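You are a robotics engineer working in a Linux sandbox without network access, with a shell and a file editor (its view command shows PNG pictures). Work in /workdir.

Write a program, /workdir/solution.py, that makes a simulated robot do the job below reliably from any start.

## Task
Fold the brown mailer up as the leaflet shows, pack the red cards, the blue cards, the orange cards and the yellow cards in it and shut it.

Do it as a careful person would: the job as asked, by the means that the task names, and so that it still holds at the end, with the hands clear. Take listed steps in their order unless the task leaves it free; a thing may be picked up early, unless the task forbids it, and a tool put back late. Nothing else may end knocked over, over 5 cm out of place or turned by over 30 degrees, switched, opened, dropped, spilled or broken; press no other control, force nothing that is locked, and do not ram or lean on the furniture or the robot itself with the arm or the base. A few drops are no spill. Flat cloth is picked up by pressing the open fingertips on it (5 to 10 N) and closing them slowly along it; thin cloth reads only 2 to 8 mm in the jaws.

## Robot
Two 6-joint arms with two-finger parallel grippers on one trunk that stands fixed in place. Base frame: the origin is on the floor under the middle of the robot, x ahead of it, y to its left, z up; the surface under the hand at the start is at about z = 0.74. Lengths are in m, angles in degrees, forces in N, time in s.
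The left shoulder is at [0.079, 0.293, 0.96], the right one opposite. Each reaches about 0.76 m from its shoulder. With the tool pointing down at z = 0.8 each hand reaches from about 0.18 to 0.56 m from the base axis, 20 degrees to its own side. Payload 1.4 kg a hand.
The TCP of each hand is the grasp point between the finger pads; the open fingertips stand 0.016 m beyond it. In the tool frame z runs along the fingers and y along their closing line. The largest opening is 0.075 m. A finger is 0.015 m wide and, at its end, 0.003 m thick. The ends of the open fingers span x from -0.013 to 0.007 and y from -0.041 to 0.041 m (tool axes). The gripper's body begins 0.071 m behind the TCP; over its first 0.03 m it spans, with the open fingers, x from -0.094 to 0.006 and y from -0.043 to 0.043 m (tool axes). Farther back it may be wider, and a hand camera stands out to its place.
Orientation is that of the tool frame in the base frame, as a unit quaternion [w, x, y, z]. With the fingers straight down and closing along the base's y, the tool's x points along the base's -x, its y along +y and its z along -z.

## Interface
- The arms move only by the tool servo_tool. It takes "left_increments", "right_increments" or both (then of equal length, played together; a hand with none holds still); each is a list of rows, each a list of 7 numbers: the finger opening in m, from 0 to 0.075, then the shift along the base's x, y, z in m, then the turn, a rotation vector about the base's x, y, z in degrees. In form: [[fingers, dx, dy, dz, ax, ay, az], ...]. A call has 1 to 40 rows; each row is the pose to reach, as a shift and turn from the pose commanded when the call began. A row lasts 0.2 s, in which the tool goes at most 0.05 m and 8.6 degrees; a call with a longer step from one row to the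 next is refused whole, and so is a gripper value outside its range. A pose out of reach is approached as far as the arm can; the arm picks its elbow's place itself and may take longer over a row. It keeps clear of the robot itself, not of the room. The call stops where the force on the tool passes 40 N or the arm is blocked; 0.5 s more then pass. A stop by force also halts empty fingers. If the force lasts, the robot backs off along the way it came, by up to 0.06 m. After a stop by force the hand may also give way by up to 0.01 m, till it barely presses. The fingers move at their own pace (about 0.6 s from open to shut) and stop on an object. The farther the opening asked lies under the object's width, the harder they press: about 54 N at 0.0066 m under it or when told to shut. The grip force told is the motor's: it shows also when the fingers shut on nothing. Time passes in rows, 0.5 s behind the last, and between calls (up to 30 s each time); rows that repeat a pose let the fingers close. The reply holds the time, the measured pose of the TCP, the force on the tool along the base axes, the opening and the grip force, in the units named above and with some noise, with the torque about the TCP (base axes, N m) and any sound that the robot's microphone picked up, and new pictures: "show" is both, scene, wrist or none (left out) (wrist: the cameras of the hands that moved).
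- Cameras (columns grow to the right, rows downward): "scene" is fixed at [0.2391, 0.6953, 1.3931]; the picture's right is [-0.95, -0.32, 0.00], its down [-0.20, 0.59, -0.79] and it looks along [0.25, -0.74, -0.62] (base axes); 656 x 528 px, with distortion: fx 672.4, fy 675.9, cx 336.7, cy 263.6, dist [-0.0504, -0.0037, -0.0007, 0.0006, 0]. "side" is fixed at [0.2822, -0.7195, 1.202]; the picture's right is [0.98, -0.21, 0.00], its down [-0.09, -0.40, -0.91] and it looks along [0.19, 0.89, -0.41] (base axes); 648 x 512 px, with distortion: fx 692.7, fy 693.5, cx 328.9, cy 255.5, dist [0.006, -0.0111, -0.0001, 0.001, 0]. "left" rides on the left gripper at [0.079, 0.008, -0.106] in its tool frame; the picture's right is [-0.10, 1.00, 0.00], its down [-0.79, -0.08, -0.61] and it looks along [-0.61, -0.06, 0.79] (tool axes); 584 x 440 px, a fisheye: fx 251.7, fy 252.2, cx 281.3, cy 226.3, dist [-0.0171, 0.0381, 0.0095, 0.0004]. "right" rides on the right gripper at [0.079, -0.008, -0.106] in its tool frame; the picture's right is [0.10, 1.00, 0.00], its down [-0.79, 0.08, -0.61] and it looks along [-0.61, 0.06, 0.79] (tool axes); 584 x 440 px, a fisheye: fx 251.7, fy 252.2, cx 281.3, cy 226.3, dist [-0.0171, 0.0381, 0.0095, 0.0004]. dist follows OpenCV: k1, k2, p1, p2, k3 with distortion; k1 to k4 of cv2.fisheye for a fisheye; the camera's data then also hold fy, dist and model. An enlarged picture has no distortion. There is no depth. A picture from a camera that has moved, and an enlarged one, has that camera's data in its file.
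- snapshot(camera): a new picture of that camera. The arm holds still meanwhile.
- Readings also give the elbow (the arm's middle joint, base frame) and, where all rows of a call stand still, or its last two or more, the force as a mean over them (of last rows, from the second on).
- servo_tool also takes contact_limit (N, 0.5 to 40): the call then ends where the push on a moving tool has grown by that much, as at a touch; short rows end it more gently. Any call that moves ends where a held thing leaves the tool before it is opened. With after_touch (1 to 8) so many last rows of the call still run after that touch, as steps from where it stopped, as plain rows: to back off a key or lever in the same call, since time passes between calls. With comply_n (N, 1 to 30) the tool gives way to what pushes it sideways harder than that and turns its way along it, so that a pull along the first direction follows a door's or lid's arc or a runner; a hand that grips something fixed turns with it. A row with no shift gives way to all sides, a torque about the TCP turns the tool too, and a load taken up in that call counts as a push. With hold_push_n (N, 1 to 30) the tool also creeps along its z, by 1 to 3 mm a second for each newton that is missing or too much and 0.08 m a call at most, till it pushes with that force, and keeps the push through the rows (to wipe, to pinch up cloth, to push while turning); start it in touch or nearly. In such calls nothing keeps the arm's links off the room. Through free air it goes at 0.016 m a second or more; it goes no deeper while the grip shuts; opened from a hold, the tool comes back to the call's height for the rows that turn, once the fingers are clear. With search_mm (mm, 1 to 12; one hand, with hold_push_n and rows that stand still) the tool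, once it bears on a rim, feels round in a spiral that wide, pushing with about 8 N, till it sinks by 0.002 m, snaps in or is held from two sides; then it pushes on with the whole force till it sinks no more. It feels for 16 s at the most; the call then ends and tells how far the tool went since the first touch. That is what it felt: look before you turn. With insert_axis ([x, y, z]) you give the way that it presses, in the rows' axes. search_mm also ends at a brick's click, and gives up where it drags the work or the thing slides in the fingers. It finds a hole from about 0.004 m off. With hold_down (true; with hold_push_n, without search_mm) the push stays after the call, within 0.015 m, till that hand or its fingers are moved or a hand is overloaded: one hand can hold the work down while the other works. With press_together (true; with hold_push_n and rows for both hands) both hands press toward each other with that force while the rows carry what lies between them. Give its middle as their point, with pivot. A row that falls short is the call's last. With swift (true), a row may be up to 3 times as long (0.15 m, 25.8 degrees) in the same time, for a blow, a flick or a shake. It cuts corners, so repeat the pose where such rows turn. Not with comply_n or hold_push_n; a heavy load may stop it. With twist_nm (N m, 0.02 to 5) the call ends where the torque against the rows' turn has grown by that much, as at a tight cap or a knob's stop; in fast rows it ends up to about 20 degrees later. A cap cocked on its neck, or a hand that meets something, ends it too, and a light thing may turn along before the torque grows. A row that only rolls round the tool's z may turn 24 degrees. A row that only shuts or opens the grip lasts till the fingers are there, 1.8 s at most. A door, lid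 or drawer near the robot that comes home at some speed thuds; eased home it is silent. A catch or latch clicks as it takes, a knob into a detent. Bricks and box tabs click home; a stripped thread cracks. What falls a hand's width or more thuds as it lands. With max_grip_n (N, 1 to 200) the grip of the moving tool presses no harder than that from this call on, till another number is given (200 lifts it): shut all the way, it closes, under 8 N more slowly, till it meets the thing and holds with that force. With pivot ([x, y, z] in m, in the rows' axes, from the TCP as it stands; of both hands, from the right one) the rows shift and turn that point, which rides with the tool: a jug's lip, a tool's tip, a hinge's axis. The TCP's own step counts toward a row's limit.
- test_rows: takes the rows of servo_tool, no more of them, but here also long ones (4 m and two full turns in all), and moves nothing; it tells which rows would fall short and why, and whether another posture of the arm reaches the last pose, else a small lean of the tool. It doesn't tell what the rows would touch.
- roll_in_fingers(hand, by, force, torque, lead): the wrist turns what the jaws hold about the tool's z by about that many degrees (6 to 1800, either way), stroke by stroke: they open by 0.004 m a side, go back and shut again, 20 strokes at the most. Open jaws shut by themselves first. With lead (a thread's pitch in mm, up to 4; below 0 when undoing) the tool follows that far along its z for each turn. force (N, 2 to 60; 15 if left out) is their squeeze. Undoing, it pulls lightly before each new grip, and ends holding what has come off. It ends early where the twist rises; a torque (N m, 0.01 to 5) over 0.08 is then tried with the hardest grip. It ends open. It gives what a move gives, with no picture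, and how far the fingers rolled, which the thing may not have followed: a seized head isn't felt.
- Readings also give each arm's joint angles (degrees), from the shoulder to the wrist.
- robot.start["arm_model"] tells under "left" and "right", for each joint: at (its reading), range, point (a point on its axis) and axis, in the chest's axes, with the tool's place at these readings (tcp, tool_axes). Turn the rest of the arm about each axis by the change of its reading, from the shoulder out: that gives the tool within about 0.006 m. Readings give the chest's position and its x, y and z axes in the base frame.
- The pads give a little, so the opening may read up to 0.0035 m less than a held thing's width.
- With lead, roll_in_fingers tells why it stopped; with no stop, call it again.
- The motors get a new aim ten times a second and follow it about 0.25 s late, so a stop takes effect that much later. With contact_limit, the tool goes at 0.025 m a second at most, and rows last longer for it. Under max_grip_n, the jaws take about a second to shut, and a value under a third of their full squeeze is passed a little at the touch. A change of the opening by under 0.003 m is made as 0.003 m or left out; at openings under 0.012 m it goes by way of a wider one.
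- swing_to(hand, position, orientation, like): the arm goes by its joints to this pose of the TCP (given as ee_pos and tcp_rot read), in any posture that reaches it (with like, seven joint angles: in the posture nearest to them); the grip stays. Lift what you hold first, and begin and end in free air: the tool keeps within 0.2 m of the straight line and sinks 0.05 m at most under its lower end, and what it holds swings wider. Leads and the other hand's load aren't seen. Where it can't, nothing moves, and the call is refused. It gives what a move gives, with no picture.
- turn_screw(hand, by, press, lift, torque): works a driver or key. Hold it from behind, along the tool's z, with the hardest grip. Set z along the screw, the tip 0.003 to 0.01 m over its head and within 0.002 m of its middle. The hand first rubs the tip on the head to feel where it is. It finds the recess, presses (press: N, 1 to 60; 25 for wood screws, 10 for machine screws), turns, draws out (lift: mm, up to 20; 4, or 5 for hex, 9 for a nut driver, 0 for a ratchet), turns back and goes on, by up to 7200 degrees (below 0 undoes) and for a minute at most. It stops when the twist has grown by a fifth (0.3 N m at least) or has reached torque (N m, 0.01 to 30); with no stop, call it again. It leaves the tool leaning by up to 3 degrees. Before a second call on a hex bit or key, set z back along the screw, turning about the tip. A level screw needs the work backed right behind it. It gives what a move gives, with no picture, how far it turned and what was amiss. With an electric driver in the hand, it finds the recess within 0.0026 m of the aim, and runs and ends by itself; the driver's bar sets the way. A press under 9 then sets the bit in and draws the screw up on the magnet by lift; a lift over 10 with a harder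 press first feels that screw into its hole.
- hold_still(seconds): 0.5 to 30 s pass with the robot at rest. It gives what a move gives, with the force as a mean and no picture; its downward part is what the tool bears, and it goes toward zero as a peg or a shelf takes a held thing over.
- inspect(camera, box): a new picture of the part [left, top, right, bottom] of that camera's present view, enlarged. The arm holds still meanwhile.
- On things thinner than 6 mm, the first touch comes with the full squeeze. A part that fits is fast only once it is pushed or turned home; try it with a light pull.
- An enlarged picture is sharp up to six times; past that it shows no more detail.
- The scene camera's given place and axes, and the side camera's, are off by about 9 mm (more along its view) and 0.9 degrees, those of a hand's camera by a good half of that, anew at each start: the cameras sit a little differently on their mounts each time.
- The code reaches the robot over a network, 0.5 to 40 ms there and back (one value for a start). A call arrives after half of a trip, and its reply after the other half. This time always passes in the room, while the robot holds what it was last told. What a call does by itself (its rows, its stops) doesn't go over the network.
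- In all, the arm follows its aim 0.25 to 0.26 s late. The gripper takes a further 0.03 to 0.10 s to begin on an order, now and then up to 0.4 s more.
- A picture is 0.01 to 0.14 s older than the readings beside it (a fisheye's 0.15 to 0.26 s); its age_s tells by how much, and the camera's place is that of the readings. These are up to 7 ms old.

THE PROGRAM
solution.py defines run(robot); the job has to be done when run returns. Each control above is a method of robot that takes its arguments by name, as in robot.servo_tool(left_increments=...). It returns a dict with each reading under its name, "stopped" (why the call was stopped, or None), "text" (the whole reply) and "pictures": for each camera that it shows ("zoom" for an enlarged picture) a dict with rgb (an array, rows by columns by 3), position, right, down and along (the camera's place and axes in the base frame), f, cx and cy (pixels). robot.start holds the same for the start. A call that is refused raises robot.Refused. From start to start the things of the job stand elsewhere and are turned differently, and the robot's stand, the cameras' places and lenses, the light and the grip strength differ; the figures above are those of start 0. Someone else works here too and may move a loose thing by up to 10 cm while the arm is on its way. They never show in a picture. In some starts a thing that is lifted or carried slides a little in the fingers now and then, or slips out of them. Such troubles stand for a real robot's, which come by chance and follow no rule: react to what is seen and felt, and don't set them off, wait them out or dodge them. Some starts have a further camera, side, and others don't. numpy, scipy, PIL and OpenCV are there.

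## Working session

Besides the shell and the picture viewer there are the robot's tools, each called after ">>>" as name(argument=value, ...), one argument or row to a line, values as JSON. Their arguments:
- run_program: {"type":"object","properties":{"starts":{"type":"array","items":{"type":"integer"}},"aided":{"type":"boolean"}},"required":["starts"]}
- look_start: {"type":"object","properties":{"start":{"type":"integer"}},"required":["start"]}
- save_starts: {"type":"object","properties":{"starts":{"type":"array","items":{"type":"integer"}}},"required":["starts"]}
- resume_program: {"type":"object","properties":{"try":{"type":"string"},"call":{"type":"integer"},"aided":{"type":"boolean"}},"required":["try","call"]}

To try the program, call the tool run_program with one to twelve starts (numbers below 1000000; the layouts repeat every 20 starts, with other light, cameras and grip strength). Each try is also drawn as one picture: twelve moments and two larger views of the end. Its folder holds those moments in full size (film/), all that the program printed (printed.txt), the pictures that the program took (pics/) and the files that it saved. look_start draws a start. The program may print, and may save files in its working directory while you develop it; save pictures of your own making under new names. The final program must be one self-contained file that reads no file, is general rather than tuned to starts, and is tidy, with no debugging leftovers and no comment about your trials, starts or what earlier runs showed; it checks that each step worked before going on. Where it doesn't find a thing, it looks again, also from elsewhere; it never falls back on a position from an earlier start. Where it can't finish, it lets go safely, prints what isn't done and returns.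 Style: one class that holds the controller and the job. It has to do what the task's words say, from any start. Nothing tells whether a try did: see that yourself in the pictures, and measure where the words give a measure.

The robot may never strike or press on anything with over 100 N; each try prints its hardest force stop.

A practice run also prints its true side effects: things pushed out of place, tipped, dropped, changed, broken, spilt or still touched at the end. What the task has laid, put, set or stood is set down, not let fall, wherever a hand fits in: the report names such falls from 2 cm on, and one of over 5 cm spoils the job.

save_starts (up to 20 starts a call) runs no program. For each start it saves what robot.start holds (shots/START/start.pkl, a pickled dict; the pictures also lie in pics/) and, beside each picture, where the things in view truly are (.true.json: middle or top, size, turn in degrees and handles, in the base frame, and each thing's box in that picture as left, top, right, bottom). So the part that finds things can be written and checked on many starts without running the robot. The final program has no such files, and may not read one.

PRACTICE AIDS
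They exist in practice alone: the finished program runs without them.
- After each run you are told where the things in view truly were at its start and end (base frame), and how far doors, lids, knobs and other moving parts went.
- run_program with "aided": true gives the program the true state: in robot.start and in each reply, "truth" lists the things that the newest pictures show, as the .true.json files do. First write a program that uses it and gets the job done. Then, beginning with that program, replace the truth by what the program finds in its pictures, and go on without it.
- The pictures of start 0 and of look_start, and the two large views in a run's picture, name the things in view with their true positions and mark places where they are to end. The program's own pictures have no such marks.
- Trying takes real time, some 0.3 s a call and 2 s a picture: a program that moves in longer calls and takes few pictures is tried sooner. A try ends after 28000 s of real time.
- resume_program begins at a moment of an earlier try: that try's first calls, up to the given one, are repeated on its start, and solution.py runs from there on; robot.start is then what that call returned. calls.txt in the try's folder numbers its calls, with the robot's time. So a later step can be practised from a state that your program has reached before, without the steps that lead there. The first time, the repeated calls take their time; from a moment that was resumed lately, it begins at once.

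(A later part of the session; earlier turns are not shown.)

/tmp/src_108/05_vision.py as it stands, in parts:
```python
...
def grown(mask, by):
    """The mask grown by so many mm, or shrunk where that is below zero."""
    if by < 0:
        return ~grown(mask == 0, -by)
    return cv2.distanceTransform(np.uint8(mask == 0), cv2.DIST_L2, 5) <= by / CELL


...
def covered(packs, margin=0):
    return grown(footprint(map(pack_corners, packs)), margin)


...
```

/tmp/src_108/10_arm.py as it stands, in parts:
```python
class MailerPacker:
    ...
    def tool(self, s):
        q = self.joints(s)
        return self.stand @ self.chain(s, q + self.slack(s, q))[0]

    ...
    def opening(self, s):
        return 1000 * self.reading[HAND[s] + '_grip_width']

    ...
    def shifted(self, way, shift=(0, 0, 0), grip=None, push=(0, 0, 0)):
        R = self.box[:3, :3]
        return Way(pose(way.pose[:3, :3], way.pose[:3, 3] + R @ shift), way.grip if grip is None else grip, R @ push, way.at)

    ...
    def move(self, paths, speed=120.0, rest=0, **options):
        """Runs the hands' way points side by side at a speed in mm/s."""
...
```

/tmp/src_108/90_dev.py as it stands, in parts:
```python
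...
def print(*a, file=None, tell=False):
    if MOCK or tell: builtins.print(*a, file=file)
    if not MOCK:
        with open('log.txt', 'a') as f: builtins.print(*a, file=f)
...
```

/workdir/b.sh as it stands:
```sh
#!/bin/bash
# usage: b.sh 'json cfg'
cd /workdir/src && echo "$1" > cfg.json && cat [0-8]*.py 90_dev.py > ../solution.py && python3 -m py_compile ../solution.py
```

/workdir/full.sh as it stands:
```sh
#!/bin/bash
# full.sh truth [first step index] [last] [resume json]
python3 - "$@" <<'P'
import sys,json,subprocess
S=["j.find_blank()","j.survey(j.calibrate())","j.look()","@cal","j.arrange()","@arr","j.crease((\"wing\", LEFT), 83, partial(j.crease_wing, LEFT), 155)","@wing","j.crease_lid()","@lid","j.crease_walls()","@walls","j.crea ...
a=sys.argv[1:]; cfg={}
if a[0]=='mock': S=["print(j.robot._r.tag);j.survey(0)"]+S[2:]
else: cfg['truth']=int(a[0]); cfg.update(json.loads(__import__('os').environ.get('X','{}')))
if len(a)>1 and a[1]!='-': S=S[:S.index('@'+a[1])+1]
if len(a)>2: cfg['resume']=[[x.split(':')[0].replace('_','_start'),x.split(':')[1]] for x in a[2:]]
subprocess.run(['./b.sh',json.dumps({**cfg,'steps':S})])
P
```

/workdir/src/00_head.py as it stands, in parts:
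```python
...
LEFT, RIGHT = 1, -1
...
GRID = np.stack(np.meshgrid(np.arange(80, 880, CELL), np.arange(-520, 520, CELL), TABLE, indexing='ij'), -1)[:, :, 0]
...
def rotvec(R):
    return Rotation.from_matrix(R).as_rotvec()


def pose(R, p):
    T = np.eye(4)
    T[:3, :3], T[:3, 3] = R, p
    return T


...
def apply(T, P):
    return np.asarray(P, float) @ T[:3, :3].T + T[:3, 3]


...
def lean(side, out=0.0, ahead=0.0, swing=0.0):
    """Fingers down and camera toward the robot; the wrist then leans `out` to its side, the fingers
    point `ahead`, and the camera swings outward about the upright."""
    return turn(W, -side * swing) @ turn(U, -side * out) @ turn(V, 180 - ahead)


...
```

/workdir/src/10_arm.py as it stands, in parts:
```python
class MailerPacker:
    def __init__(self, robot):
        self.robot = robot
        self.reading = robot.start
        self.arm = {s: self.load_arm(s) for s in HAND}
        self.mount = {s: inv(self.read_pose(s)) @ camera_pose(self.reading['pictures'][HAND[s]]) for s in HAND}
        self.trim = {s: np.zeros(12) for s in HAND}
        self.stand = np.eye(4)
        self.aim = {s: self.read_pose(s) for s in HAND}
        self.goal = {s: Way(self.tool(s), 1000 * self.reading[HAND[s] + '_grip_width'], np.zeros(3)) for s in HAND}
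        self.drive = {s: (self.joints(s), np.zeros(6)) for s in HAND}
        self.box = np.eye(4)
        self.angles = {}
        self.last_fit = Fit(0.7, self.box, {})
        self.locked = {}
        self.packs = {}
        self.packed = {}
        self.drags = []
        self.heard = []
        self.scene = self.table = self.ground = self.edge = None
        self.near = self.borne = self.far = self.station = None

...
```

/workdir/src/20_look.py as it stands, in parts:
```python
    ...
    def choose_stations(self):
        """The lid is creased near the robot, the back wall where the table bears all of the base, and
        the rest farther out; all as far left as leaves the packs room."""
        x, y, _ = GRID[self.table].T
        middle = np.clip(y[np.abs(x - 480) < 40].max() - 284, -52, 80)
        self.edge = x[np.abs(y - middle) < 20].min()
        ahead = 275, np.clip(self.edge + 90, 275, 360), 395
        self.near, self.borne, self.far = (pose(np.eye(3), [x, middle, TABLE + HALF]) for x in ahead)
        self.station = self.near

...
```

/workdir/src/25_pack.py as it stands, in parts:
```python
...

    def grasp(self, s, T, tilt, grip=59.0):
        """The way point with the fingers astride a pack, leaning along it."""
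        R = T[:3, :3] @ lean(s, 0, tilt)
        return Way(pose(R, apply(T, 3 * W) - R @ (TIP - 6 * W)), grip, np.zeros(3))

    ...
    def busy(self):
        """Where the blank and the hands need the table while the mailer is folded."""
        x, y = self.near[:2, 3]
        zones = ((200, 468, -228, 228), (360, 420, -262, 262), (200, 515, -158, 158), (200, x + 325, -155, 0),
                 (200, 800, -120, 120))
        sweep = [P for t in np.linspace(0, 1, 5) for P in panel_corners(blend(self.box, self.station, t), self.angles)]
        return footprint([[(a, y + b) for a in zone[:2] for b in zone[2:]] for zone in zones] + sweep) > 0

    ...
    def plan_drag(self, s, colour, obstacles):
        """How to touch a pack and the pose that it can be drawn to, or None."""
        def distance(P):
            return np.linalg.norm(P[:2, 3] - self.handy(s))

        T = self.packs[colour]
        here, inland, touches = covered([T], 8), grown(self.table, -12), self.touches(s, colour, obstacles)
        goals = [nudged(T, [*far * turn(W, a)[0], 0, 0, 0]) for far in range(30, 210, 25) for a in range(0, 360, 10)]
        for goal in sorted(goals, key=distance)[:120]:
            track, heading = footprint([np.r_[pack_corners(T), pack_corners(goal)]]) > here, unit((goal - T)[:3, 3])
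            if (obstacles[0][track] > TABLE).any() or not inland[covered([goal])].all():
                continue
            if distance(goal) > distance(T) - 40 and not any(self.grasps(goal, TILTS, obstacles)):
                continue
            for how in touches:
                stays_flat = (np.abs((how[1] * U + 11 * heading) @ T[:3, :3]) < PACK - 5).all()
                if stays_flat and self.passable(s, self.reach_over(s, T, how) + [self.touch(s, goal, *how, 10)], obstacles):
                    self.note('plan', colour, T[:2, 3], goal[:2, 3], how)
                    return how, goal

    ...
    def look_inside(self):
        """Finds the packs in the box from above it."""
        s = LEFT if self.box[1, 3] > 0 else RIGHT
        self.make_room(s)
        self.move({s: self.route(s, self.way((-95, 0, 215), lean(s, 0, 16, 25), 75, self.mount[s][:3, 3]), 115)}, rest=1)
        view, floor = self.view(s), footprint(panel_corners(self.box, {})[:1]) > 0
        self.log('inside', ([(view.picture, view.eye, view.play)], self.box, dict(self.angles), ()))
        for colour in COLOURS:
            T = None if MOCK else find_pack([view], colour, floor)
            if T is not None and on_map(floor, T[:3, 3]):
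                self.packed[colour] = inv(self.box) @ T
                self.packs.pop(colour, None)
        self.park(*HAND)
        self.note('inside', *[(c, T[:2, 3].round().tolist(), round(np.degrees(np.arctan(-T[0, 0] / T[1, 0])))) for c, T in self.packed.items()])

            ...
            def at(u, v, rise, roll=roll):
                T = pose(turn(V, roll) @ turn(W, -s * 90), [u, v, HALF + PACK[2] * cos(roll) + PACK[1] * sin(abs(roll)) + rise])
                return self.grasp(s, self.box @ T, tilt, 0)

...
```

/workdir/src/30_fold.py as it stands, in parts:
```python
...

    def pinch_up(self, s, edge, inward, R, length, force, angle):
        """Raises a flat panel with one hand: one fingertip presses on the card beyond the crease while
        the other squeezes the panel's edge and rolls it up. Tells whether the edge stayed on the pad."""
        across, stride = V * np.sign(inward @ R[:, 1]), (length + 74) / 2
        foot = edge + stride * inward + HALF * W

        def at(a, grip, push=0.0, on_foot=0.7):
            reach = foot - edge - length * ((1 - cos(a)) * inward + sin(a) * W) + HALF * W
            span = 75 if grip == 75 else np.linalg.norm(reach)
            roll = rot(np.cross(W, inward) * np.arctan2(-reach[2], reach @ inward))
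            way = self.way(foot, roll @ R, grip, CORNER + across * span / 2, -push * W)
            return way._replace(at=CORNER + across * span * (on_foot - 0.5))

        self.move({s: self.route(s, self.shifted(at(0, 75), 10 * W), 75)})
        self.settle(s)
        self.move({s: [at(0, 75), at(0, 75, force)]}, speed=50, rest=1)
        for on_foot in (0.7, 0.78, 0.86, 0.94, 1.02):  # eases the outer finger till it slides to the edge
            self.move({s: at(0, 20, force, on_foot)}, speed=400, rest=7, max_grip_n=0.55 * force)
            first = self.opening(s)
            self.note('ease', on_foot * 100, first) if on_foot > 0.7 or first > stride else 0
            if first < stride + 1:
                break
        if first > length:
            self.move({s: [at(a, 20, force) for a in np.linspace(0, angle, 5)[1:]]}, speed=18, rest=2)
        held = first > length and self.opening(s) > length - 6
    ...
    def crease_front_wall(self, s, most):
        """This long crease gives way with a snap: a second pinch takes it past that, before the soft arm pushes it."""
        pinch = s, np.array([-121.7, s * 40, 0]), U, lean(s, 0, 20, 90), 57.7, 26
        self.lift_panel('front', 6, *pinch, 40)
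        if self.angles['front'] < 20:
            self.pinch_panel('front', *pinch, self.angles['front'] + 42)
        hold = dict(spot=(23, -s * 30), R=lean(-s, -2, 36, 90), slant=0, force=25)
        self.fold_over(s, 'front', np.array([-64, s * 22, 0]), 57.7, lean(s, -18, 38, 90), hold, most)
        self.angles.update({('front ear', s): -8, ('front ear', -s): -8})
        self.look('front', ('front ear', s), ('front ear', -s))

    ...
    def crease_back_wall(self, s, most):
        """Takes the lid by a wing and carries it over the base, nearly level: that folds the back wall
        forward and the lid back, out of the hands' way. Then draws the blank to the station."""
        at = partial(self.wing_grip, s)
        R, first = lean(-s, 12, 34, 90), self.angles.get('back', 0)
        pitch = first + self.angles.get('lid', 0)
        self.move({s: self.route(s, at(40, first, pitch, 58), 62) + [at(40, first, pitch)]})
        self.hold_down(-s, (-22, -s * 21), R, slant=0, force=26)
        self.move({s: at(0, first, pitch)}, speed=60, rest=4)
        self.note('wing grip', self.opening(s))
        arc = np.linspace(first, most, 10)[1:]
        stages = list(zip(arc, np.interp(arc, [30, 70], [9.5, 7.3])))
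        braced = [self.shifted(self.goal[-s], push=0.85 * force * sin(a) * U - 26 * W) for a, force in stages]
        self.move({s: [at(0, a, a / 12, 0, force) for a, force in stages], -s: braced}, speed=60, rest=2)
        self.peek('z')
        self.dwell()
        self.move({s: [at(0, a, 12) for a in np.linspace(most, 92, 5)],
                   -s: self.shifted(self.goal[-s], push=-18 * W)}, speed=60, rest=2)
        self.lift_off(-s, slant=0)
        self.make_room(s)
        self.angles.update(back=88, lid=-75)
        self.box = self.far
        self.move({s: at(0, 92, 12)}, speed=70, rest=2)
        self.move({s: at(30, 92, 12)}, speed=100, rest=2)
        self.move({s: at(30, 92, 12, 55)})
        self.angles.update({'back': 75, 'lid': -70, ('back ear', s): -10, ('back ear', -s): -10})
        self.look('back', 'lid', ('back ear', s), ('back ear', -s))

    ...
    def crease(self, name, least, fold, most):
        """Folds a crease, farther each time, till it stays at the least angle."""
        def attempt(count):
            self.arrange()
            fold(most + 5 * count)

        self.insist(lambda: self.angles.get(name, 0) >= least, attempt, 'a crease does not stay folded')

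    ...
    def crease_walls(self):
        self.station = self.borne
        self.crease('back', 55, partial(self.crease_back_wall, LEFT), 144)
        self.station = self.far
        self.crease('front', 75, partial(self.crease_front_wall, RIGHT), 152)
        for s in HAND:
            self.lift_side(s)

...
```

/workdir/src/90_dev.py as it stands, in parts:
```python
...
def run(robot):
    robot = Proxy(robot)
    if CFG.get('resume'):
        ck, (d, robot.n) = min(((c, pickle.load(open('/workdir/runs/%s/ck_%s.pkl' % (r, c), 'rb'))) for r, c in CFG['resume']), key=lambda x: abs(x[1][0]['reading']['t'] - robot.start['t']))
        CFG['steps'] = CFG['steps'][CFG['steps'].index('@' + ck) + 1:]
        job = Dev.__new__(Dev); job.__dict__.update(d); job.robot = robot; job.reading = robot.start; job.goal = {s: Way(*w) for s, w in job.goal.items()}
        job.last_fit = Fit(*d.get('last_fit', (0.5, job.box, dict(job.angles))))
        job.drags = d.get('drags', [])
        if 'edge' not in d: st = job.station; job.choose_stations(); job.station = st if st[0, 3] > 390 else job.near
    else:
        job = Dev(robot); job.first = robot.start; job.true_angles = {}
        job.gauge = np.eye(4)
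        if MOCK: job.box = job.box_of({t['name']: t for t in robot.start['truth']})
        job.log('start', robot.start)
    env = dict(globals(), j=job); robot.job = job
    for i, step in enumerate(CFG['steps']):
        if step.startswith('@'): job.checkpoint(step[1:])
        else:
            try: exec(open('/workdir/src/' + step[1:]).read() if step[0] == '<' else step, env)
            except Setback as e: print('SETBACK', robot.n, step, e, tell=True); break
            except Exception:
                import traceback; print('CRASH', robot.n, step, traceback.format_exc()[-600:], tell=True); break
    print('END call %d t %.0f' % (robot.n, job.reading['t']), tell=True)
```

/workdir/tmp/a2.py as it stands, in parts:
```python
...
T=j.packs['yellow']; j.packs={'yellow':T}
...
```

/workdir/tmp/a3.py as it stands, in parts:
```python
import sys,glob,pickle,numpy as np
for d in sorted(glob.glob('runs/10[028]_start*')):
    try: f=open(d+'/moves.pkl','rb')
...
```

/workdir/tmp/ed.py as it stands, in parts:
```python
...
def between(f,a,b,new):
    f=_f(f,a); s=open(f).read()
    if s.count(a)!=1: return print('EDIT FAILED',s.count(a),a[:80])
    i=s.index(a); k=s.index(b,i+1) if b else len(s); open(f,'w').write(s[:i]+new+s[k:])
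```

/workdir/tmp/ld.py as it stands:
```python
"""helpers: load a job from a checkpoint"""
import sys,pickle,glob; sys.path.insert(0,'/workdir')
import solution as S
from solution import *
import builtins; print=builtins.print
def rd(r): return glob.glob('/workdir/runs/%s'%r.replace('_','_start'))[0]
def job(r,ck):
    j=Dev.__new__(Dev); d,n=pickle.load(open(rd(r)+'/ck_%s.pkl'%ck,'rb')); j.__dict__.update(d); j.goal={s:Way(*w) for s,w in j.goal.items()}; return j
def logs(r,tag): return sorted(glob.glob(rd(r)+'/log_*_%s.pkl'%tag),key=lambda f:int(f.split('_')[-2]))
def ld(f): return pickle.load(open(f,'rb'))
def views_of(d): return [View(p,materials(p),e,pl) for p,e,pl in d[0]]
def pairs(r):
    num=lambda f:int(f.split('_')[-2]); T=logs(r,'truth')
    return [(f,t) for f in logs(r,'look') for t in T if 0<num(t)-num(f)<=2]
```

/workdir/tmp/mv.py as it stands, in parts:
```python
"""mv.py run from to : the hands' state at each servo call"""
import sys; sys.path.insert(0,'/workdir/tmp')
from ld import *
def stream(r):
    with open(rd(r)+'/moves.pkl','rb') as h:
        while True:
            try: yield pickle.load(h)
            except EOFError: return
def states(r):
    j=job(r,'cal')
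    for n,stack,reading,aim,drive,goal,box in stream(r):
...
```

>>> resume_program(
  try="108_start1032",
  call=262,
)

```text
start 1032: the program ran to its end; ended at 717 s after 133 calls; force stops 0; side effects: none; picture: runs/111_start1032/film.png
truly, at the start (base frame, m): brown mailer middle [0.414, 0.023, 0.741], turned -80.0 degrees; red cards middle [0.701, 0.286, 0.749], turned -153.0 degrees; brown mailer inside top [0.418, 0.024, 0.743], turned -80.0 degrees; blue cards middle [0.578, -0.15, 0.749], turned -139.0 degrees; orange cards middle [0.571, 0.296, 0.749], turned 47.0 degrees; yellow cards middle [0.674, -0.137, 0.749], turned 44.0 degrees; brown mailer right front ear middle [0.343, -0.109, 0.741], turned to -0.0 degrees (shut 90.0, open 0.0); pink ticket roll middle [0.334, -0.26, 0.755], turned -90.0 degrees; brown mailer right outer wall middle [0.434, -0.097, 0.741], turned to 0.0 degrees (shut 90.0, open 0.0); brown mailer right wall top middle [0.44, -0.129, 0.741], turned to 0.0 degrees (shut 90.0, open 0.0); brown mailer right inner wall middle [0.445, -0.161, 0.741], turned to 0.0 degrees (shut 90.0, open 0.0); pink ticket roll middle [0.406, -0.258, 0.755], turned -40.0 degrees; brown mailer front wall middle [0.323, 0.008, 0.741], turned to 0.0 degrees (shut 90.0, open 0.0); brown mailer left inner wall middle [0.383, 0.207, 0.741], turned to 0.0 degrees (shut 90.0, open 0.0); brown mailer left wall top middle [0.388, 0.176, 0.741], turned to 0.0 degrees (shut 90.0, open 0.0); brown mailer left front ear middle [0.304, 0.125, 0.741], turned to -0.0 degrees (shut 90.0, open 0.0)
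truly, at the end (base frame, m): brown mailer middle [0.395, 0.085, 0.741], turned -87.0 degrees; red cards middle [0.701, 0.286, 0.749], turned -153.0 degrees; brown mailer inside top [0.399, 0.085, 0.743], turned -87.0 degrees; blue cards middle [0.578, -0.15, 0.749], turned -139.0 degrees; orange cards middle [0.571, 0.296, 0.749], turned 47.0 degrees; yellow cards middle [0.674, -0.137, 0.749], turned 44.0 degrees; brown mailer right inner wall middle [0.406, -0.101, 0.742], turned to 0.0 degrees (shut 90.0, open 0.0); brown mailer right wall top middle [0.404, -0.069, 0.742], turned to 0.3 degrees (shut 90.0, open 0.0); brown mailer left inner wall middle [0.384, 0.272, 0.742], turned to -0.0 degrees (shut 90.0, open 0.0); brown mailer left wall top middle [0.385, 0.24, 0.742], turned to 0.3 degrees (shut 90.0, open 0.0); brown mailer right outer wall middle [0.402, -0.037, 0.742], turned to 0.0 degrees (shut 90.0, open 0.0); brown mailer left outer wall middle [0.387, 0.207, 0.742], turned to 0.0 degrees (shut 90.0, open 0.0); brown mailer right back ear middle [0.475, -0.029, 0.768], turned to -1.0 degrees (shut 90.0, open 0.0); brown mailer left back ear middle [0.461, 0.208, 0.768], turned to -1.0 degrees (shut 90.0, open 0.0); brown mailer right front ear middle [0.31, -0.038, 0.742], turned to 0.1 degrees (shut 90.0, open 0.0); brown mailer left front ear middle [0.296, 0.198, 0.742], turned to -0.0 degrees (shut 90.0, open 0.0)
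truly, parts that move: brown mailer right front ear turns from 90 (shut) to 0 (open) degrees: -0 at the start, -0 to 0.1 on the way, 0.1 at the end; brown mailer right outer wall turns from 90 (shut) to 0 (open) degrees: 0 at the start, 0 to 0.7 on the way, 0 at the end; brown mailer right wall top turns from 90 (shut) to 0 (open) degrees: 0 at the start, 0 to 0.3 on the way, 0.3 at the end; brown mailer right inner wall turns from 90 (shut) to 0 (open) degrees: 0 at the start, 0 to 0 on the way, 0 at the end; brown mailer front wall turns from 90 (shut) to 0 (open) degrees: 0 at the start, 0 to 1.3 on the way, 0.9 at the end; brown mailer left inner wall turns from 90 (shut) to 0 (open) degrees: 0 at the start, 0 to 0 on the way, -0 at the end; brown mailer left wall top turns from 90 (shut) to 0 (open) degrees: 0 at the start, 0 to 0.3 on the way, 0.3 at the end; brown mailer left front ear turns from 90 (shut) to 0 (open) degrees: -0 at the start, -0 to -0 on the way, -0 at the end
SETBACK 395 j.crease_walls() a panel does not come off the table
END call 395 t 717
```

```bash
cd /workdir && grep -v settle runs/111_start1032/log.txt | cut -c1-150
```

```text
#275 look 0.83 [335.9  67.5] -0.1  {}
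wing grip 2.0
#293 look 0.74 [380.7  68.4] -0.4 back 74 lid -72 beL -3 beR -4 {back lid beL beR}
#306 look 0.74 [396.8  68.5] 0.2  {}
ease 70.0 71.7
ease 78.0 71.4
ease 86.0 71.1
ease 94.0 71.1
ease 102.0 71.1
pinch 71.1 19.0 5.3
#323 look 0.74 [394.4  69.1] 0.1 front 1 {front}
ease 70.0 70.4
ease 78.0 70.4
ease 86.0 70.4
ease 94.0 70.4
ease 102.0 70.0
pinch 70.0 19.4 5.4
#342 look 0.75 [393.2  68.3] 0.0 front 1 {front}
ease 70.0 68.0
ease 78.0 67.7
ease 86.0 67.7
ease 94.0 67.7
ease 102.0 67.3
pinch 67.3 19.4 5.6
#360 look 0.75 [392.3  67.7] 0.1 front 1 {front}
ease 70.0 68.3
ease 78.0 68.3
ease 86.0 68.0
ease 94.0 67.7
ease 102.0 67.7
pinch 67.7 19.7 5.9
#377 look 0.75 [391.6  67.8] 0.0 front 1 {front}
ease 70.0 68.0
ease 78.0 68.0
ease 86.0 67.7
ease 94.0 67.7
ease 102.0 67.3
pinch 67.3 21.1 6.7
#395 look 0.75 [391.   67.3] 0.1 front 1 {front}
SETBACK 395 j.crease_walls() a panel does not come off the table
END call 395 t 717
```

```bash
cd /workdir && grep -B4 -A6 STOPPED runs/102_start103/log.txt | cut -c1-160; python3 - <<'E'
import sys,re; sys.path.insert(0,'/workdir/tmp')
from mv import *
R=[]
for d in sorted(glob.glob('runs/10[028]_start*')):
    r=d[5:].replace('_start','_')
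    try: e=job(r,'lid').edge
    except Exception: continue
    L=[]
    for n,stack,j in states(r):
        if 'pinch_up' in stack and abs(j.goal[-1].push[2]+26)<.1 and len(L)<3 or L and len(L)<3:
            s=-1; T=j.tool(s); L.append((j.box[0,3],apply(j.box,(-121.7,-40,0))[0],j.opening(s),np.degrees(rotvec(T[:3,:3]@j.goal[s].pose[:3,:3].T))[1],np.linalg.norm(j.reading['right_wrist_force']),n))
    if L: R.append((L[0][1]-e,r,e,L))
for g,r,e,L in sorted(R): print('%4.0f'%g,r,'edge %d box %.0f'%(e,L[0][0]),' | '.join('op %.1f rot %.1f F %.0f'%l[2:5] for l in L),L[0][5])
E
```

```text
wing grip 2.2
#234 look 0.67 [383.8 -50.4] -0.9 back 73 lid -72 beL -3 beR -2 {back lid beL beR}
NOTE 239 ['stopped in row 5 (right hand): the force on the tool passed its limit at 40 N (the readings are from after the stop); the commanded pose is now the m
STOPS 239 servo_tool ['stops so far: 1, the hardest at 40 N'] stopped in row 5 (right hand): the force on the tool passed its limit at 40 N (the readings are fr
STOPPED stopped in row 5 (right hand): the force on the tool passed its limit at 40 N (the readings are from after the stop); the commanded pose is now the meas
settle 14.8 3.3
#246 look 0.68 [392.  -48.5] -1.3 back 70 lid -71 flap 67 beL -2 wL 93 beR -1 wR 95 {back lid flap beL wL beR wR}
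settle 2.1 1.6
pinch 65.3 60.8 31.9
#259 look 0.65 [388.8 -48.2] -1.4 front 15 {front}
pinch 60.5 54.7 30.1
  -4 100_77 edge 268 box 385 op 74.9 rot -0.6 F 26 | op 65.5 rot -0.8 F 25 | op 56.0 rot -0.5 F 27 393
  -2 100_97 edge 264 box 384 op 75.0 rot -0.5 F 27 | op 63.5 rot -1.1 F 25 | op 54.2 rot -0.6 F 28 298
   1 102_117 edge 260 box 383 op 74.8 rot -0.7 F 28 | op 65.3 rot -1.1 F 27 | op 61.8 rot -2.1 F 29 229
   1 100_72 edge 260 box 382 op 74.8 rot 0.7 F 25 | op 65.0 rot 0.5 F 26 | op 61.2 rot -2.2 F 27 268
   7 102_112 edge 256 box 385 op 74.9 rot 0.6 F 26 | op 66.1 rot 0.1 F 26 | op 62.1 rot -2.1 F 27 258
   9 100_71 edge 252 box 383 op 74.6 rot -0.4 F 25 | op 65.2 rot -0.7 F 26 | op 60.2 rot -2.1 F 28 313
  11 108_1077 edge 264 box 397 op 74.9 rot -0.2 F 27 | op 64.4 rot -0.6 F 26 | op 54.2 rot -0.6 F 25 242
  23 108_1032 edge 252 box 397 op 74.8 rot 0.8 F 27 | op 74.5 rot 0.9 F 27 | op 19.4 rot -5.6 F 23 310
  49 108_1062 edge 212 box 383 op 74.9 rot 2.1 F 25 | op 63.7 rot 2.1 F 26 | op 54.4 rot 0.6 F 25 250
  58 100_74 edge 204 box 384 op 74.9 rot 2.0 F 26 | op 63.4 rot 1.7 F 25 | op 53.8 rot 0.4 F 26 326
  67 100_78 edge 208 box 397 op 74.9 rot 1.8 F 26 | op 64.0 rot 1.8 F 25 | op 54.1 rot -0.4 F 26 432
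  69 102_118 edge 208 box 399 op 74.7 rot 1.8 F 25 | op 63.9 rot 1.7 F 25 | op 54.3 rot 0.1 F 25 282
  77 108_1034 edge 204 box 403 op 74.8 rot 1.9 F 25 | op 62.4 rot 1.8 F 25 | op 54.4 rot 0.2 F 26 250
  78 102_114 edge 204 box 403 op 74.3 rot 1.6 F 26 | op 62.4 rot 1.6 F 27 | op 54.0 rot -0.2 F 25 300
  88 102_116 edge 172 box 382 op 74.7 rot 1.9 F 24 | op 62.9 rot 1.8 F 25 | op 53.9 rot 0.4 F 21 272
  90 100_60 edge 172 box 384 op 74.9 rot 1.3 F 26 | op 63.7 rot 1.2 F 25 | op 54.0 rot -0.1 F 26 349
  92 108_1000 edge 172 box 386 op 74.7 rot 1.5 F 28 | op 64.3 rot 1.5 F 28 | op 60.6 rot -1.2 F 28 315
  93 100_56 edge 172 box 387 op 74.5 rot 1.9 F 28 | op 60.8 rot 1.7 F 27 | op 53.8 rot 0.2 F 27 314
  94 108_1005 edge 168 box 384 op 74.9 rot 2.1 F 26 | op 63.6 rot 1.9 F 26 | op 54.0 rot 0.2 F 26 243
  94 108_1019 edge 168 box 384 op 74.7 rot 2.3 F 26 | op 65.1 rot 2.1 F 25 | op 54.0 rot 0.7 F 27 257
 102 102_103 edge 160 box 384 op 74.9 rot 2.1 F 28 | op 64.1 rot 0.2 F 2 | op 75.1 rot 0.6 F 2 238
 106 102_119 edge 168 box 396 op 74.8 rot 2.2 F 26 | op 64.9 rot 2.1 F 26 | op 54.1 rot 0.4 F 27 287
 107 100_79 edge 168 box 397 op 74.3 rot 1.9 F 25 | op 60.6 rot 1.7 F 26 | op 54.5 rot -0.2 F 27 307
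 126 100_49 edge 136 box 384 op 74.6 rot 1.3 F 29 | op 66.2 rot 1.4 F 27 | op 62.2 rot -0.9 F 29 369
 129 108_1050 edge 132 box 382 op 75.0 rot 1.4 F 28 | op 61.9 rot 1.0 F 27 | op 54.4 rot -0.2 F 28 259
 129 102_115 edge 136 box 386 op 74.6 rot 1.3 F 27 | op 65.3 rot 1.3 F 27 | op 61.4 rot -0.7 F 26 273
 129 108_1029 edge 136 box 387 op 74.5 rot 1.3 F 28 | op 64.2 rot 1.3 F 28 | op 54.2 rot -0.1 F 26 315
 133 100_67 edge 128 box 383 op 74.7 rot 2.1 F 25 | op 63.3 rot 1.9 F 26 | op 59.2 rot -0.7 F 26 277
 133 102_107 edge 128 box 383 op 74.8 rot 1.3 F 25 | op 61.6 rot 1.5 F 24 | op 53.9 rot -0.3 F 26 243
 137 108_1033 edge 124 box 382 op 74.9 rot 1.7 F 29 | op 62.9 rot 1.5 F 28 | op 54.3 rot 0.4 F 27 268
 138 100_53 edge 124 box 384 op 74.7 rot 1.8 F 25 | op 63.5 rot 1.6 F 26 | op 54.1 rot 0.5 F 29 305
 140 102_101 edge 120 box 382 op 74.7 rot 2.1 F 26 | op 65.3 rot 2.1 F 25 | op 60.5 rot -0.2 F 26 270
 141 102_121 edge 120 box 384 op 75.0 rot 2.1 F 27 | op 62.9 rot 1.9 F 26 | op 54.2 rot 0.3 F 26 271
 146 108_1061 edge 116 box 384 op 74.8 rot 2.0 F 27 | op 64.3 rot 1.9 F 25 | op 59.5 rot -0.5 F 26 298
 157 108_113 edge 120 box 399 op 74.8 rot 1.9 F 26 | op 64.0 rot 1.7 F 26 | op 54.0 rot 0.0 F 27 270
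```

```bash
cd /workdir && cat > tmp/e5.py <<'E'
import sys; sys.path.insert(0,'tmp'); from ed import *
between('L','''        """The lid is creased near the robot''',"        x, y, _ = GRID[self.table].T",'''        """The lid is creased near the robot, the back wall where the table bears all of the base, the front wall
        where it bears a finger beyond that, and the rest far out; all as far left as leaves the packs room."""
''')
sub('L',"""        ahead = 275, np.clip(self.edge + 90, 275, 360), 395
        self.near, self.borne, self.far = (""","""        ahead = 275, np.clip(self.edge + 90, 275, 360), np.clip(self.edge + 176, 395, 460), 395
        self.near, self.borne, self.inland, self.far = (""")
sub('A',"self.near = self.borne = self.far = self.station = None","self.near = self.borne = self.inland = self.far = self.station = None")
sub('F',"""        self.station = self.far
        self.crease('front', 75, partial(self.crease_front_wall, RIGHT), 152)
""","""        self.station = self.inland
        self.crease('front', 75, partial(self.crease_front_wall, RIGHT), 152)
        self.station = self.far
""")
sub('F',"""        self.box = self.far
        self.move({s: at(0, 92, 12)}, speed=70, rest=2)
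""","""        self.box = self.inland
        self.move({s: self.shifted(at(0, 92, 12), 8 * U)}, speed=70, rest=2)
""")
sub('F',"Then draws the blank to the station.","Then draws the blank to its next station.")
sub('P',"""        x, y = self.near[:2, 3]
        zones = ((200, 468, -228, 228), (360, 420, -262, 262), (200, 515, -158, 158), (200, x + 325, -155, 0),
""","""        x, y = self.inland[:2, 3]
        zones = ((200, x + 73, -228, 228), (360, 420, -262, 262), (200, x + 120, -158, 158), (200, 600, -155, 0),
""")
sub('P',"here, inland, touches = covered([T], 8), grown(self.table, -12)","here, borne, touches = covered([T], 8), grown(self.table, -12)")
sub('P',"not inland[covered([goal])]","not borne[covered([goal])]")
sub('F',"(0.7, 0.78, 0.86, 0.94, 1.02)","(0.7, 0.78, 0.86, 0.94)")
sub('D',"        if 'edge' not in d:","        if 'inland' not in d:")
E
python3 tmp/e5.py; for r in 108_start1077 102_start117 100_start71; do grep 'checkpoint lid' runs/$r/log.txt; done; ./full.sh mock; python3 tmp/plan.py 11,12,17 0 3 2>&1 | tail -9; cat tmp/mockall.sh;  ./full.sh 0 walls 108_1032:lid 108_1077:lid
```

```text
== checkpoint lid call 194
== checkpoint lid call 192
== checkpoint lid call 269
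11 0 sr / / dy
11 1 *b sb sr / / dy
11 2 sr / / *r dy
12 0 / / dr dy
12 1 *y / / dr dy
12 2 / / *o dr sr dy
17 0 sr / / db so dy
17 1 *r sr / / db so dy
17 2 sr / / *y db so dy
cd /workdir; export OMP_NUM_THREADS=1
python3 dev/mock2.py ${1:-0,1,2,3,4,5,6,7,8,9} -v > tmp/a.txt 2>&1 & python3 dev/mock2.py ${2:-10,11,12,13,14,15,16,17,18,19} -v > tmp/b.txt 2>&1; wait
python3 - <<'P'
import re,collections
T=open('/workdir/tmp/a.txt').read()+open('/workdir/tmp/b.txt').read(); G=collections.defaultdict(dict); story=[]
for l in T.split('\n'):
    if l.startswith('!!'):
        m=re.match(r"!! (\d+) call \d+ (\[.*?\]) (\{.*)",l); w=[x for x in eval(m[2]) if not x.startswith(('insist','attempt','<','crease:','bend'))]
        for k,v in eval(m[3]).items():
            key=(' '.join(w[-2:]),k,str(v[1][1:])[:44] if 'card' not in k else ''); G[key][m[1]]=min(v[0],G[key].get(m[1],99))
    elif re.match(r'\d+$',l): story.append('\n'+l+':')
    elif l.startswith(('shift','drag')): story.append(l[0]+l.split()[1][0])
    elif l.startswith(('SETBACK','CRASH','left','Trace','  File')) or 'Error' in l: story.append('<'+l[:150]+'>')
print(' '.join(story).replace('\n','| '))
for k,v in sorted(G.items()):
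    if 'park' not in k[0] or 'ik' not in k[1]: print(*k,' '.join('%s:%d'%x for x in v.items()) if len(v)<7 else '%d layouts, min %d'%(len(v),min(v.values())))
P
```

>>> resume_program(
  try="108_start1032",
  call=262,
)

```text
start 1032: the program ran to its end; ended at 719 s after 128 calls; force stops 0; side effects: none; picture: runs/112_start1032/film.png
truly, at the start (base frame, m): brown mailer middle [0.414, 0.023, 0.741], turned -80.0 degrees; red cards middle [0.701, 0.286, 0.749], turned -153.0 degrees; brown mailer inside top [0.418, 0.024, 0.743], turned -80.0 degrees; blue cards middle [0.578, -0.15, 0.749], turned -139.0 degrees; orange cards middle [0.571, 0.296, 0.749], turned 47.0 degrees; yellow cards middle [0.674, -0.137, 0.749], turned 44.0 degrees; brown mailer right front ear middle [0.343, -0.109, 0.741], turned to -0.0 degrees (shut 90.0, open 0.0); pink ticket roll middle [0.334, -0.26, 0.755], turned -90.0 degrees; brown mailer right outer wall middle [0.434, -0.097, 0.741], turned to 0.0 degrees (shut 90.0, open 0.0); brown mailer right wall top middle [0.44, -0.129, 0.741], turned to 0.0 degrees (shut 90.0, open 0.0); brown mailer right inner wall middle [0.445, -0.161, 0.741], turned to 0.0 degrees (shut 90.0, open 0.0); pink ticket roll middle [0.406, -0.258, 0.755], turned -40.0 degrees; brown mailer front wall middle [0.323, 0.008, 0.741], turned to 0.0 degrees (shut 90.0, open 0.0); brown mailer left inner wall middle [0.383, 0.207, 0.741], turned to 0.0 degrees (shut 90.0, open 0.0); brown mailer left wall top middle [0.388, 0.176, 0.741], turned to 0.0 degrees (shut 90.0, open 0.0); brown mailer left front ear middle [0.304, 0.125, 0.741], turned to -0.0 degrees (shut 90.0, open 0.0)
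truly, at the end (base frame, m): brown mailer middle [0.402, 0.087, 0.742], turned -87.0 degrees; red cards middle [0.701, 0.286, 0.749], turned -153.0 degrees; brown mailer inside top [0.406, 0.087, 0.743], turned -87.0 degrees; blue cards middle [0.578, -0.15, 0.749], turned -139.0 degrees; orange cards middle [0.571, 0.296, 0.749], turned 47.0 degrees; yellow cards middle [0.674, -0.137, 0.749], turned 44.0 degrees; brown mailer right front ear middle [0.337, -0.034, 0.769], turned to -7.9 degrees (shut 90.0, open 0.0); brown mailer left front ear middle [0.326, 0.202, 0.769], turned to -7.9 degrees (shut 90.0, open 0.0); brown mailer left inner wall middle [0.393, 0.272, 0.749], turned to 15.0 degrees (shut 90.0, open 0.0); brown mailer right inner wall middle [0.411, -0.099, 0.749], turned to 15.4 degrees (shut 90.0, open 0.0); brown mailer right wall top middle [0.409, -0.068, 0.742], turned to -0.1 degrees (shut 90.0, open 0.0); brown mailer left wall top middle [0.395, 0.242, 0.742], turned to 0.9 degrees (shut 90.0, open 0.0); brown mailer right outer wall middle [0.408, -0.035, 0.742], turned to 0.0 degrees (shut 90.0, open 0.0); brown mailer left outer wall middle [0.396, 0.209, 0.742], turned to 0.0 degrees (shut 90.0, open 0.0); brown mailer right back ear middle [0.481, -0.028, 0.767], turned to -1.0 degrees (shut 90.0, open 0.0); brown mailer left back ear middle [0.47, 0.209, 0.767], turned to -1.0 degrees (shut 90.0, open 0.0)
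truly, parts that move: brown mailer right front ear turns from 90 (shut) to 0 (open) degrees: -0 at the start, -19.4 to 0.1 on the way, -7.9 at the end; brown mailer right outer wall turns from 90 (shut) to 0 (open) degrees: 0 at the start, -0.1 to 0.4 on the way, 0 at the end; brown mailer right wall top turns from 90 (shut) to 0 (open) degrees: 0 at the start, -0.2 to 2.2 on the way, -0.1 at the end; brown mailer right inner wall turns from 90 (shut) to 0 (open) degrees: 0 at the start, 0 to 39.8 on the way, 15.4 at the end; brown mailer front wall turns from 90 (shut) to 0 (open) degrees: 0 at the start, 0 to 143.1 on the way, 85.1 at the end; brown mailer left inner wall turns from 90 (shut) to 0 (open) degrees: 0 at the start, -0.1 to 40.5 on the way, 15 at the end; brown mailer left wall top turns from 90 (shut) to 0 (open) degrees: 0 at the start, 0 to 3.7 on the way, 0.9 at the end; brown mailer left front ear turns from 90 (shut) to 0 (open) degrees: -0 at the start, -19.4 to -0 on the way, -7.9 at the end
END call 390 t 719
```

```bash
cd /workdir && grep -v settle runs/112_start1032/log.txt | cut -c1-250
```

```text
#275 look 0.84 [335.6  67.9] 0.1  {}
wing grip 2.0
#293 look 0.74 [422.4  69.2] -0.1 back 74 lid -71 beL -2 beR -2 {back lid beL beR}
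pinch 61.9 58.8 26.1
#307 look 0.74 [420.6  68.9] -0.3 front 13 {front}
pinch 61.2 54.1 24.9
#322 look 0.73 [417.4  69.2] -0.3 front 23 {front}
  B front 33/0.6(3,3) 42/1.8(-0,2) 47/2.5(-1,1) 49/3.4(-0,-0) 57/4.5(-2,-0) 73/5.2(-3,-0) 89/6.0(-3,-1) 106/6.6(-5,-1) 121/5.9(-4,-0) 132/6.3(-2,0) 136/9.6(-1,0) 139/12.2(0,-1) 142/15.5(1,-1)
#351 look 0.68 [417.7  69. ] -0.3 front 87 feR -8 feL -8 {front feR feL}
#364 look 0.70 [399.3  67. ] -0.6  {}
pinch 64.9 56.4 35.9
#377 look 0.69 [400.   68.9] -0.6 iL 15 {iL}
pinch 63.6 54.1 31.7
#390 look 0.70 [399.8  68.8] -0.6 iR 14 {iR}
== checkpoint walls call 390
END call 390 t 719
```

```bash
cd /workdir && ./full.sh mock && bash tmp/mockall.sh | cut -c1-900; ./full.sh 0; rm -rf /tmp/src_113; cp -r src /tmp/src_113
```

```text
| 0: dy so sy sb sr | 1: sb sr | 2: sb dr | 3: sr sb | 4: sy sr do | 5: sb sr | 6: sr sb | 7: so dy sy sr sb | 8: sb sr | 9: sy so sb dr so dr | 10: sy so sr sb | 11: sr dy | 12: dr dy | 13: sb sr sy | 14: db sb dy | 15: sb sr so dy | 16: sy sb sr do | 17: sr db so dy | 18: do so sr so dy | 19: sr sb do do
build_side:1510 raise_side:1459 THINGS (('peg', (-19, -41, -64)),) 10:10 15:10
build_sides:1702 build_side:1514 card left  20 layouts, min -1
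build_sides:1702 build_side:1514 card right  20 layouts, min -1
crease_ear:1400 set_crease:1223 card left  20 layouts, min -1
crease_ear:1400 set_crease:1223 card right  20 layouts, min -1
crease_front_wall:1290 fold_over:1244 ik right ('j3',) 2:5 3:4 16:4 18:4
crease_walls:1688 crease_back_wall:1365 AMP left ('j3',) 2:-13 11:-9 12:-9
crease_walls:1688 crease_back_wall:1382 card left  20 layouts, min 2
drag_pack:1016 drag:1024 AMP right ('j3',) 17:-17
drag_pack:1016 drag:1026 AMP right ('j3',) 17:-17
drag_pack:1016 drag:1026 THINGS* (('peg', (90, 0, -118)),) 12:-2 17:12
fold_over:1247 set_crease:1223 card left  20 layouts, min 0
fold_over:1247 set_crease:1223 card right  20 layouts, min 0
look:1844 park:1153 AMP left ('j3',) 2:-9 3:-9 16:-9 18:-9
pack:1084 pick:902 AMP left ('j3',) 1:-11 12:-9 14:-9
pack:1084 pick:902 AMP right ('j3',) 12:-9
pack:1084 pick:904 AMP left ('j3',) 1:-11
pack:1084 pick:908 AMP left ('j3',) 1:-10
pack:1084 pick:910 AMP left ('j3',) 1:-11 12:-9 14:-9
pack:1084 pick:910 AMP right ('j3',) 12:-9
pinch_panel:1264 pinch_up:1174 body right (9,) 9 layouts, min 25
pinch_panel:1264 pinch_up:1182 AMP right ('j3',) 11:-70 12:-84 17:-49
pinch_panel:1264 pinch_up:1182 ik right ('j3',) 11:2 12:2 17:4
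pinch_panel:1264 pinch_up:1185 AMP right ('j3',) 11:-58 12:-127 17:-17
pinch_panel:1264 pinch_up:1185 ik right ('j3',) 11:3 12:1
pinch_panel:1264 pinch_up:1187 AMP right ('j3',) 11:-171 12:-30 17:-182
pinch_panel:1264 pinch_up:1187 ik right ('j4',) 11:-2 12:-1 17:-5
set_down:1840 set_down:932 AMP left ('j3',) 1:-12 12:-10 14:-10 17:-12 18:-18
set_down:1840 set_down:932 AMP right ('j3',) 0:-12 6:-9 10:-30 12:-10
set_down:1840 set_down:938 AMP left ('j3',) 18:-15
set_down:939 let_go:944 AMP left ('j3',) 18:-15
set_down:939 let_go:945 AMP left ('j3',) 18:-11
shift_pack:960 pick:890 AMP right ('j3',) 10:-11
shift_pack:960 pick:902 AMP left ('j3',) 17:-11 18:-16
shift_pack:960 pick:902 AMP right ('j3',) 0:-11 10:-23
shift_pack:960 pick:904 AMP left ('j3',) 17:-11 18:-15
shift_pack:960 pick:904 AMP right ('j3',) 0:-11 10:-19
shift_pack:960 pick:908 AMP left ('j3',) 17:-11 18:-14
shift_pack:960 pick:908 AMP right ('j3',) 0:-10 10:-17
shift_pack:960 pick:910 AMP left ('j3',) 17:-12 18:-18
shift_pack:960 pick:910 AMP right ('j3',) 0:-12 10:-30
shut:1739 set_crease:1223 card right  20 layouts, min -1
swing_up:1732 raise_lid:1545 card left  20 layouts, min 2
swing_up:1732 raise_lid:1545 card right  20 layouts, min 4
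swing_up:1732 raise_lid:1551 ik left ('j3',) 10:2 11:2 12:2 15:2 17:2
```

```bash
cd /workdir && cat > tmp/e6.py <<'E'
import sys; sys.path.insert(0,'tmp'); from ed import *
sub('F',"""        pinch = s, np.array([-121.7, s * 40, 0]), U, lean(s, 0, 20, 90), 57.7, 26
""","""        near = self.nearer_hand()
        pinch = near, np.array([-121.7, near * 40, 0]), U, lean(near, 0, 20, 90), 57.7, 26
""")
sub('P',"s = LEFT if self.box[1, 3] > 0 else RIGHT","s = self.nearer_hand()")
sub('P',"""    def grasp(self, s, T, tilt, grip=59.0):""","""    def nearer_hand(self):
        return LEFT if self.box[1, 3] > 0 else RIGHT

    def grasp(self, s, T, tilt, grip=59.0):""")
E
python3 tmp/e6.py; ./full.sh mock && bash tmp/mockall.sh | cut -c1-200 | grep -v 'pick\|set_down\|drag\|card'; ./full.sh 0; rm -rf /tmp/src_113; cp -r src /tmp/src_113
```

```text
| 0: dy so sy sb sr | 1: sb sr | 2: sb dr | 3: sr sb | 4: sy sr do | 5: sb sr | 6: sr sb | 7: so dy sy sr sb | 8: sb sr | 9: sy so sb dr so dr | 10: sy so sr sb | 11: sr dy | 12: dr dy | 13: sb sr sy 
build_side:1514 raise_side:1463 THINGS (('peg', (-19, -41, -64)),) 10:10 15:10
crease_front_wall:1294 fold_over:1247 ik right ('j3',) 2:5 3:4 16:4 18:4
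crease_walls:1692 crease_back_wall:1369 AMP left ('j3',) 2:-13 11:-9 12:-9
look:1848 park:1156 AMP left ('j3',) 2:-9 3:-9 16:-9 18:-9
pinch_panel:1267 pinch_up:1177 body left (10,) 8 layouts, min 24
pinch_panel:1267 pinch_up:1177 body right (9,) 9 layouts, min 25
swing_up:1736 raise_lid:1555 ik left ('j3',) 10:2 11:2 12:2 15:2 17:2
```

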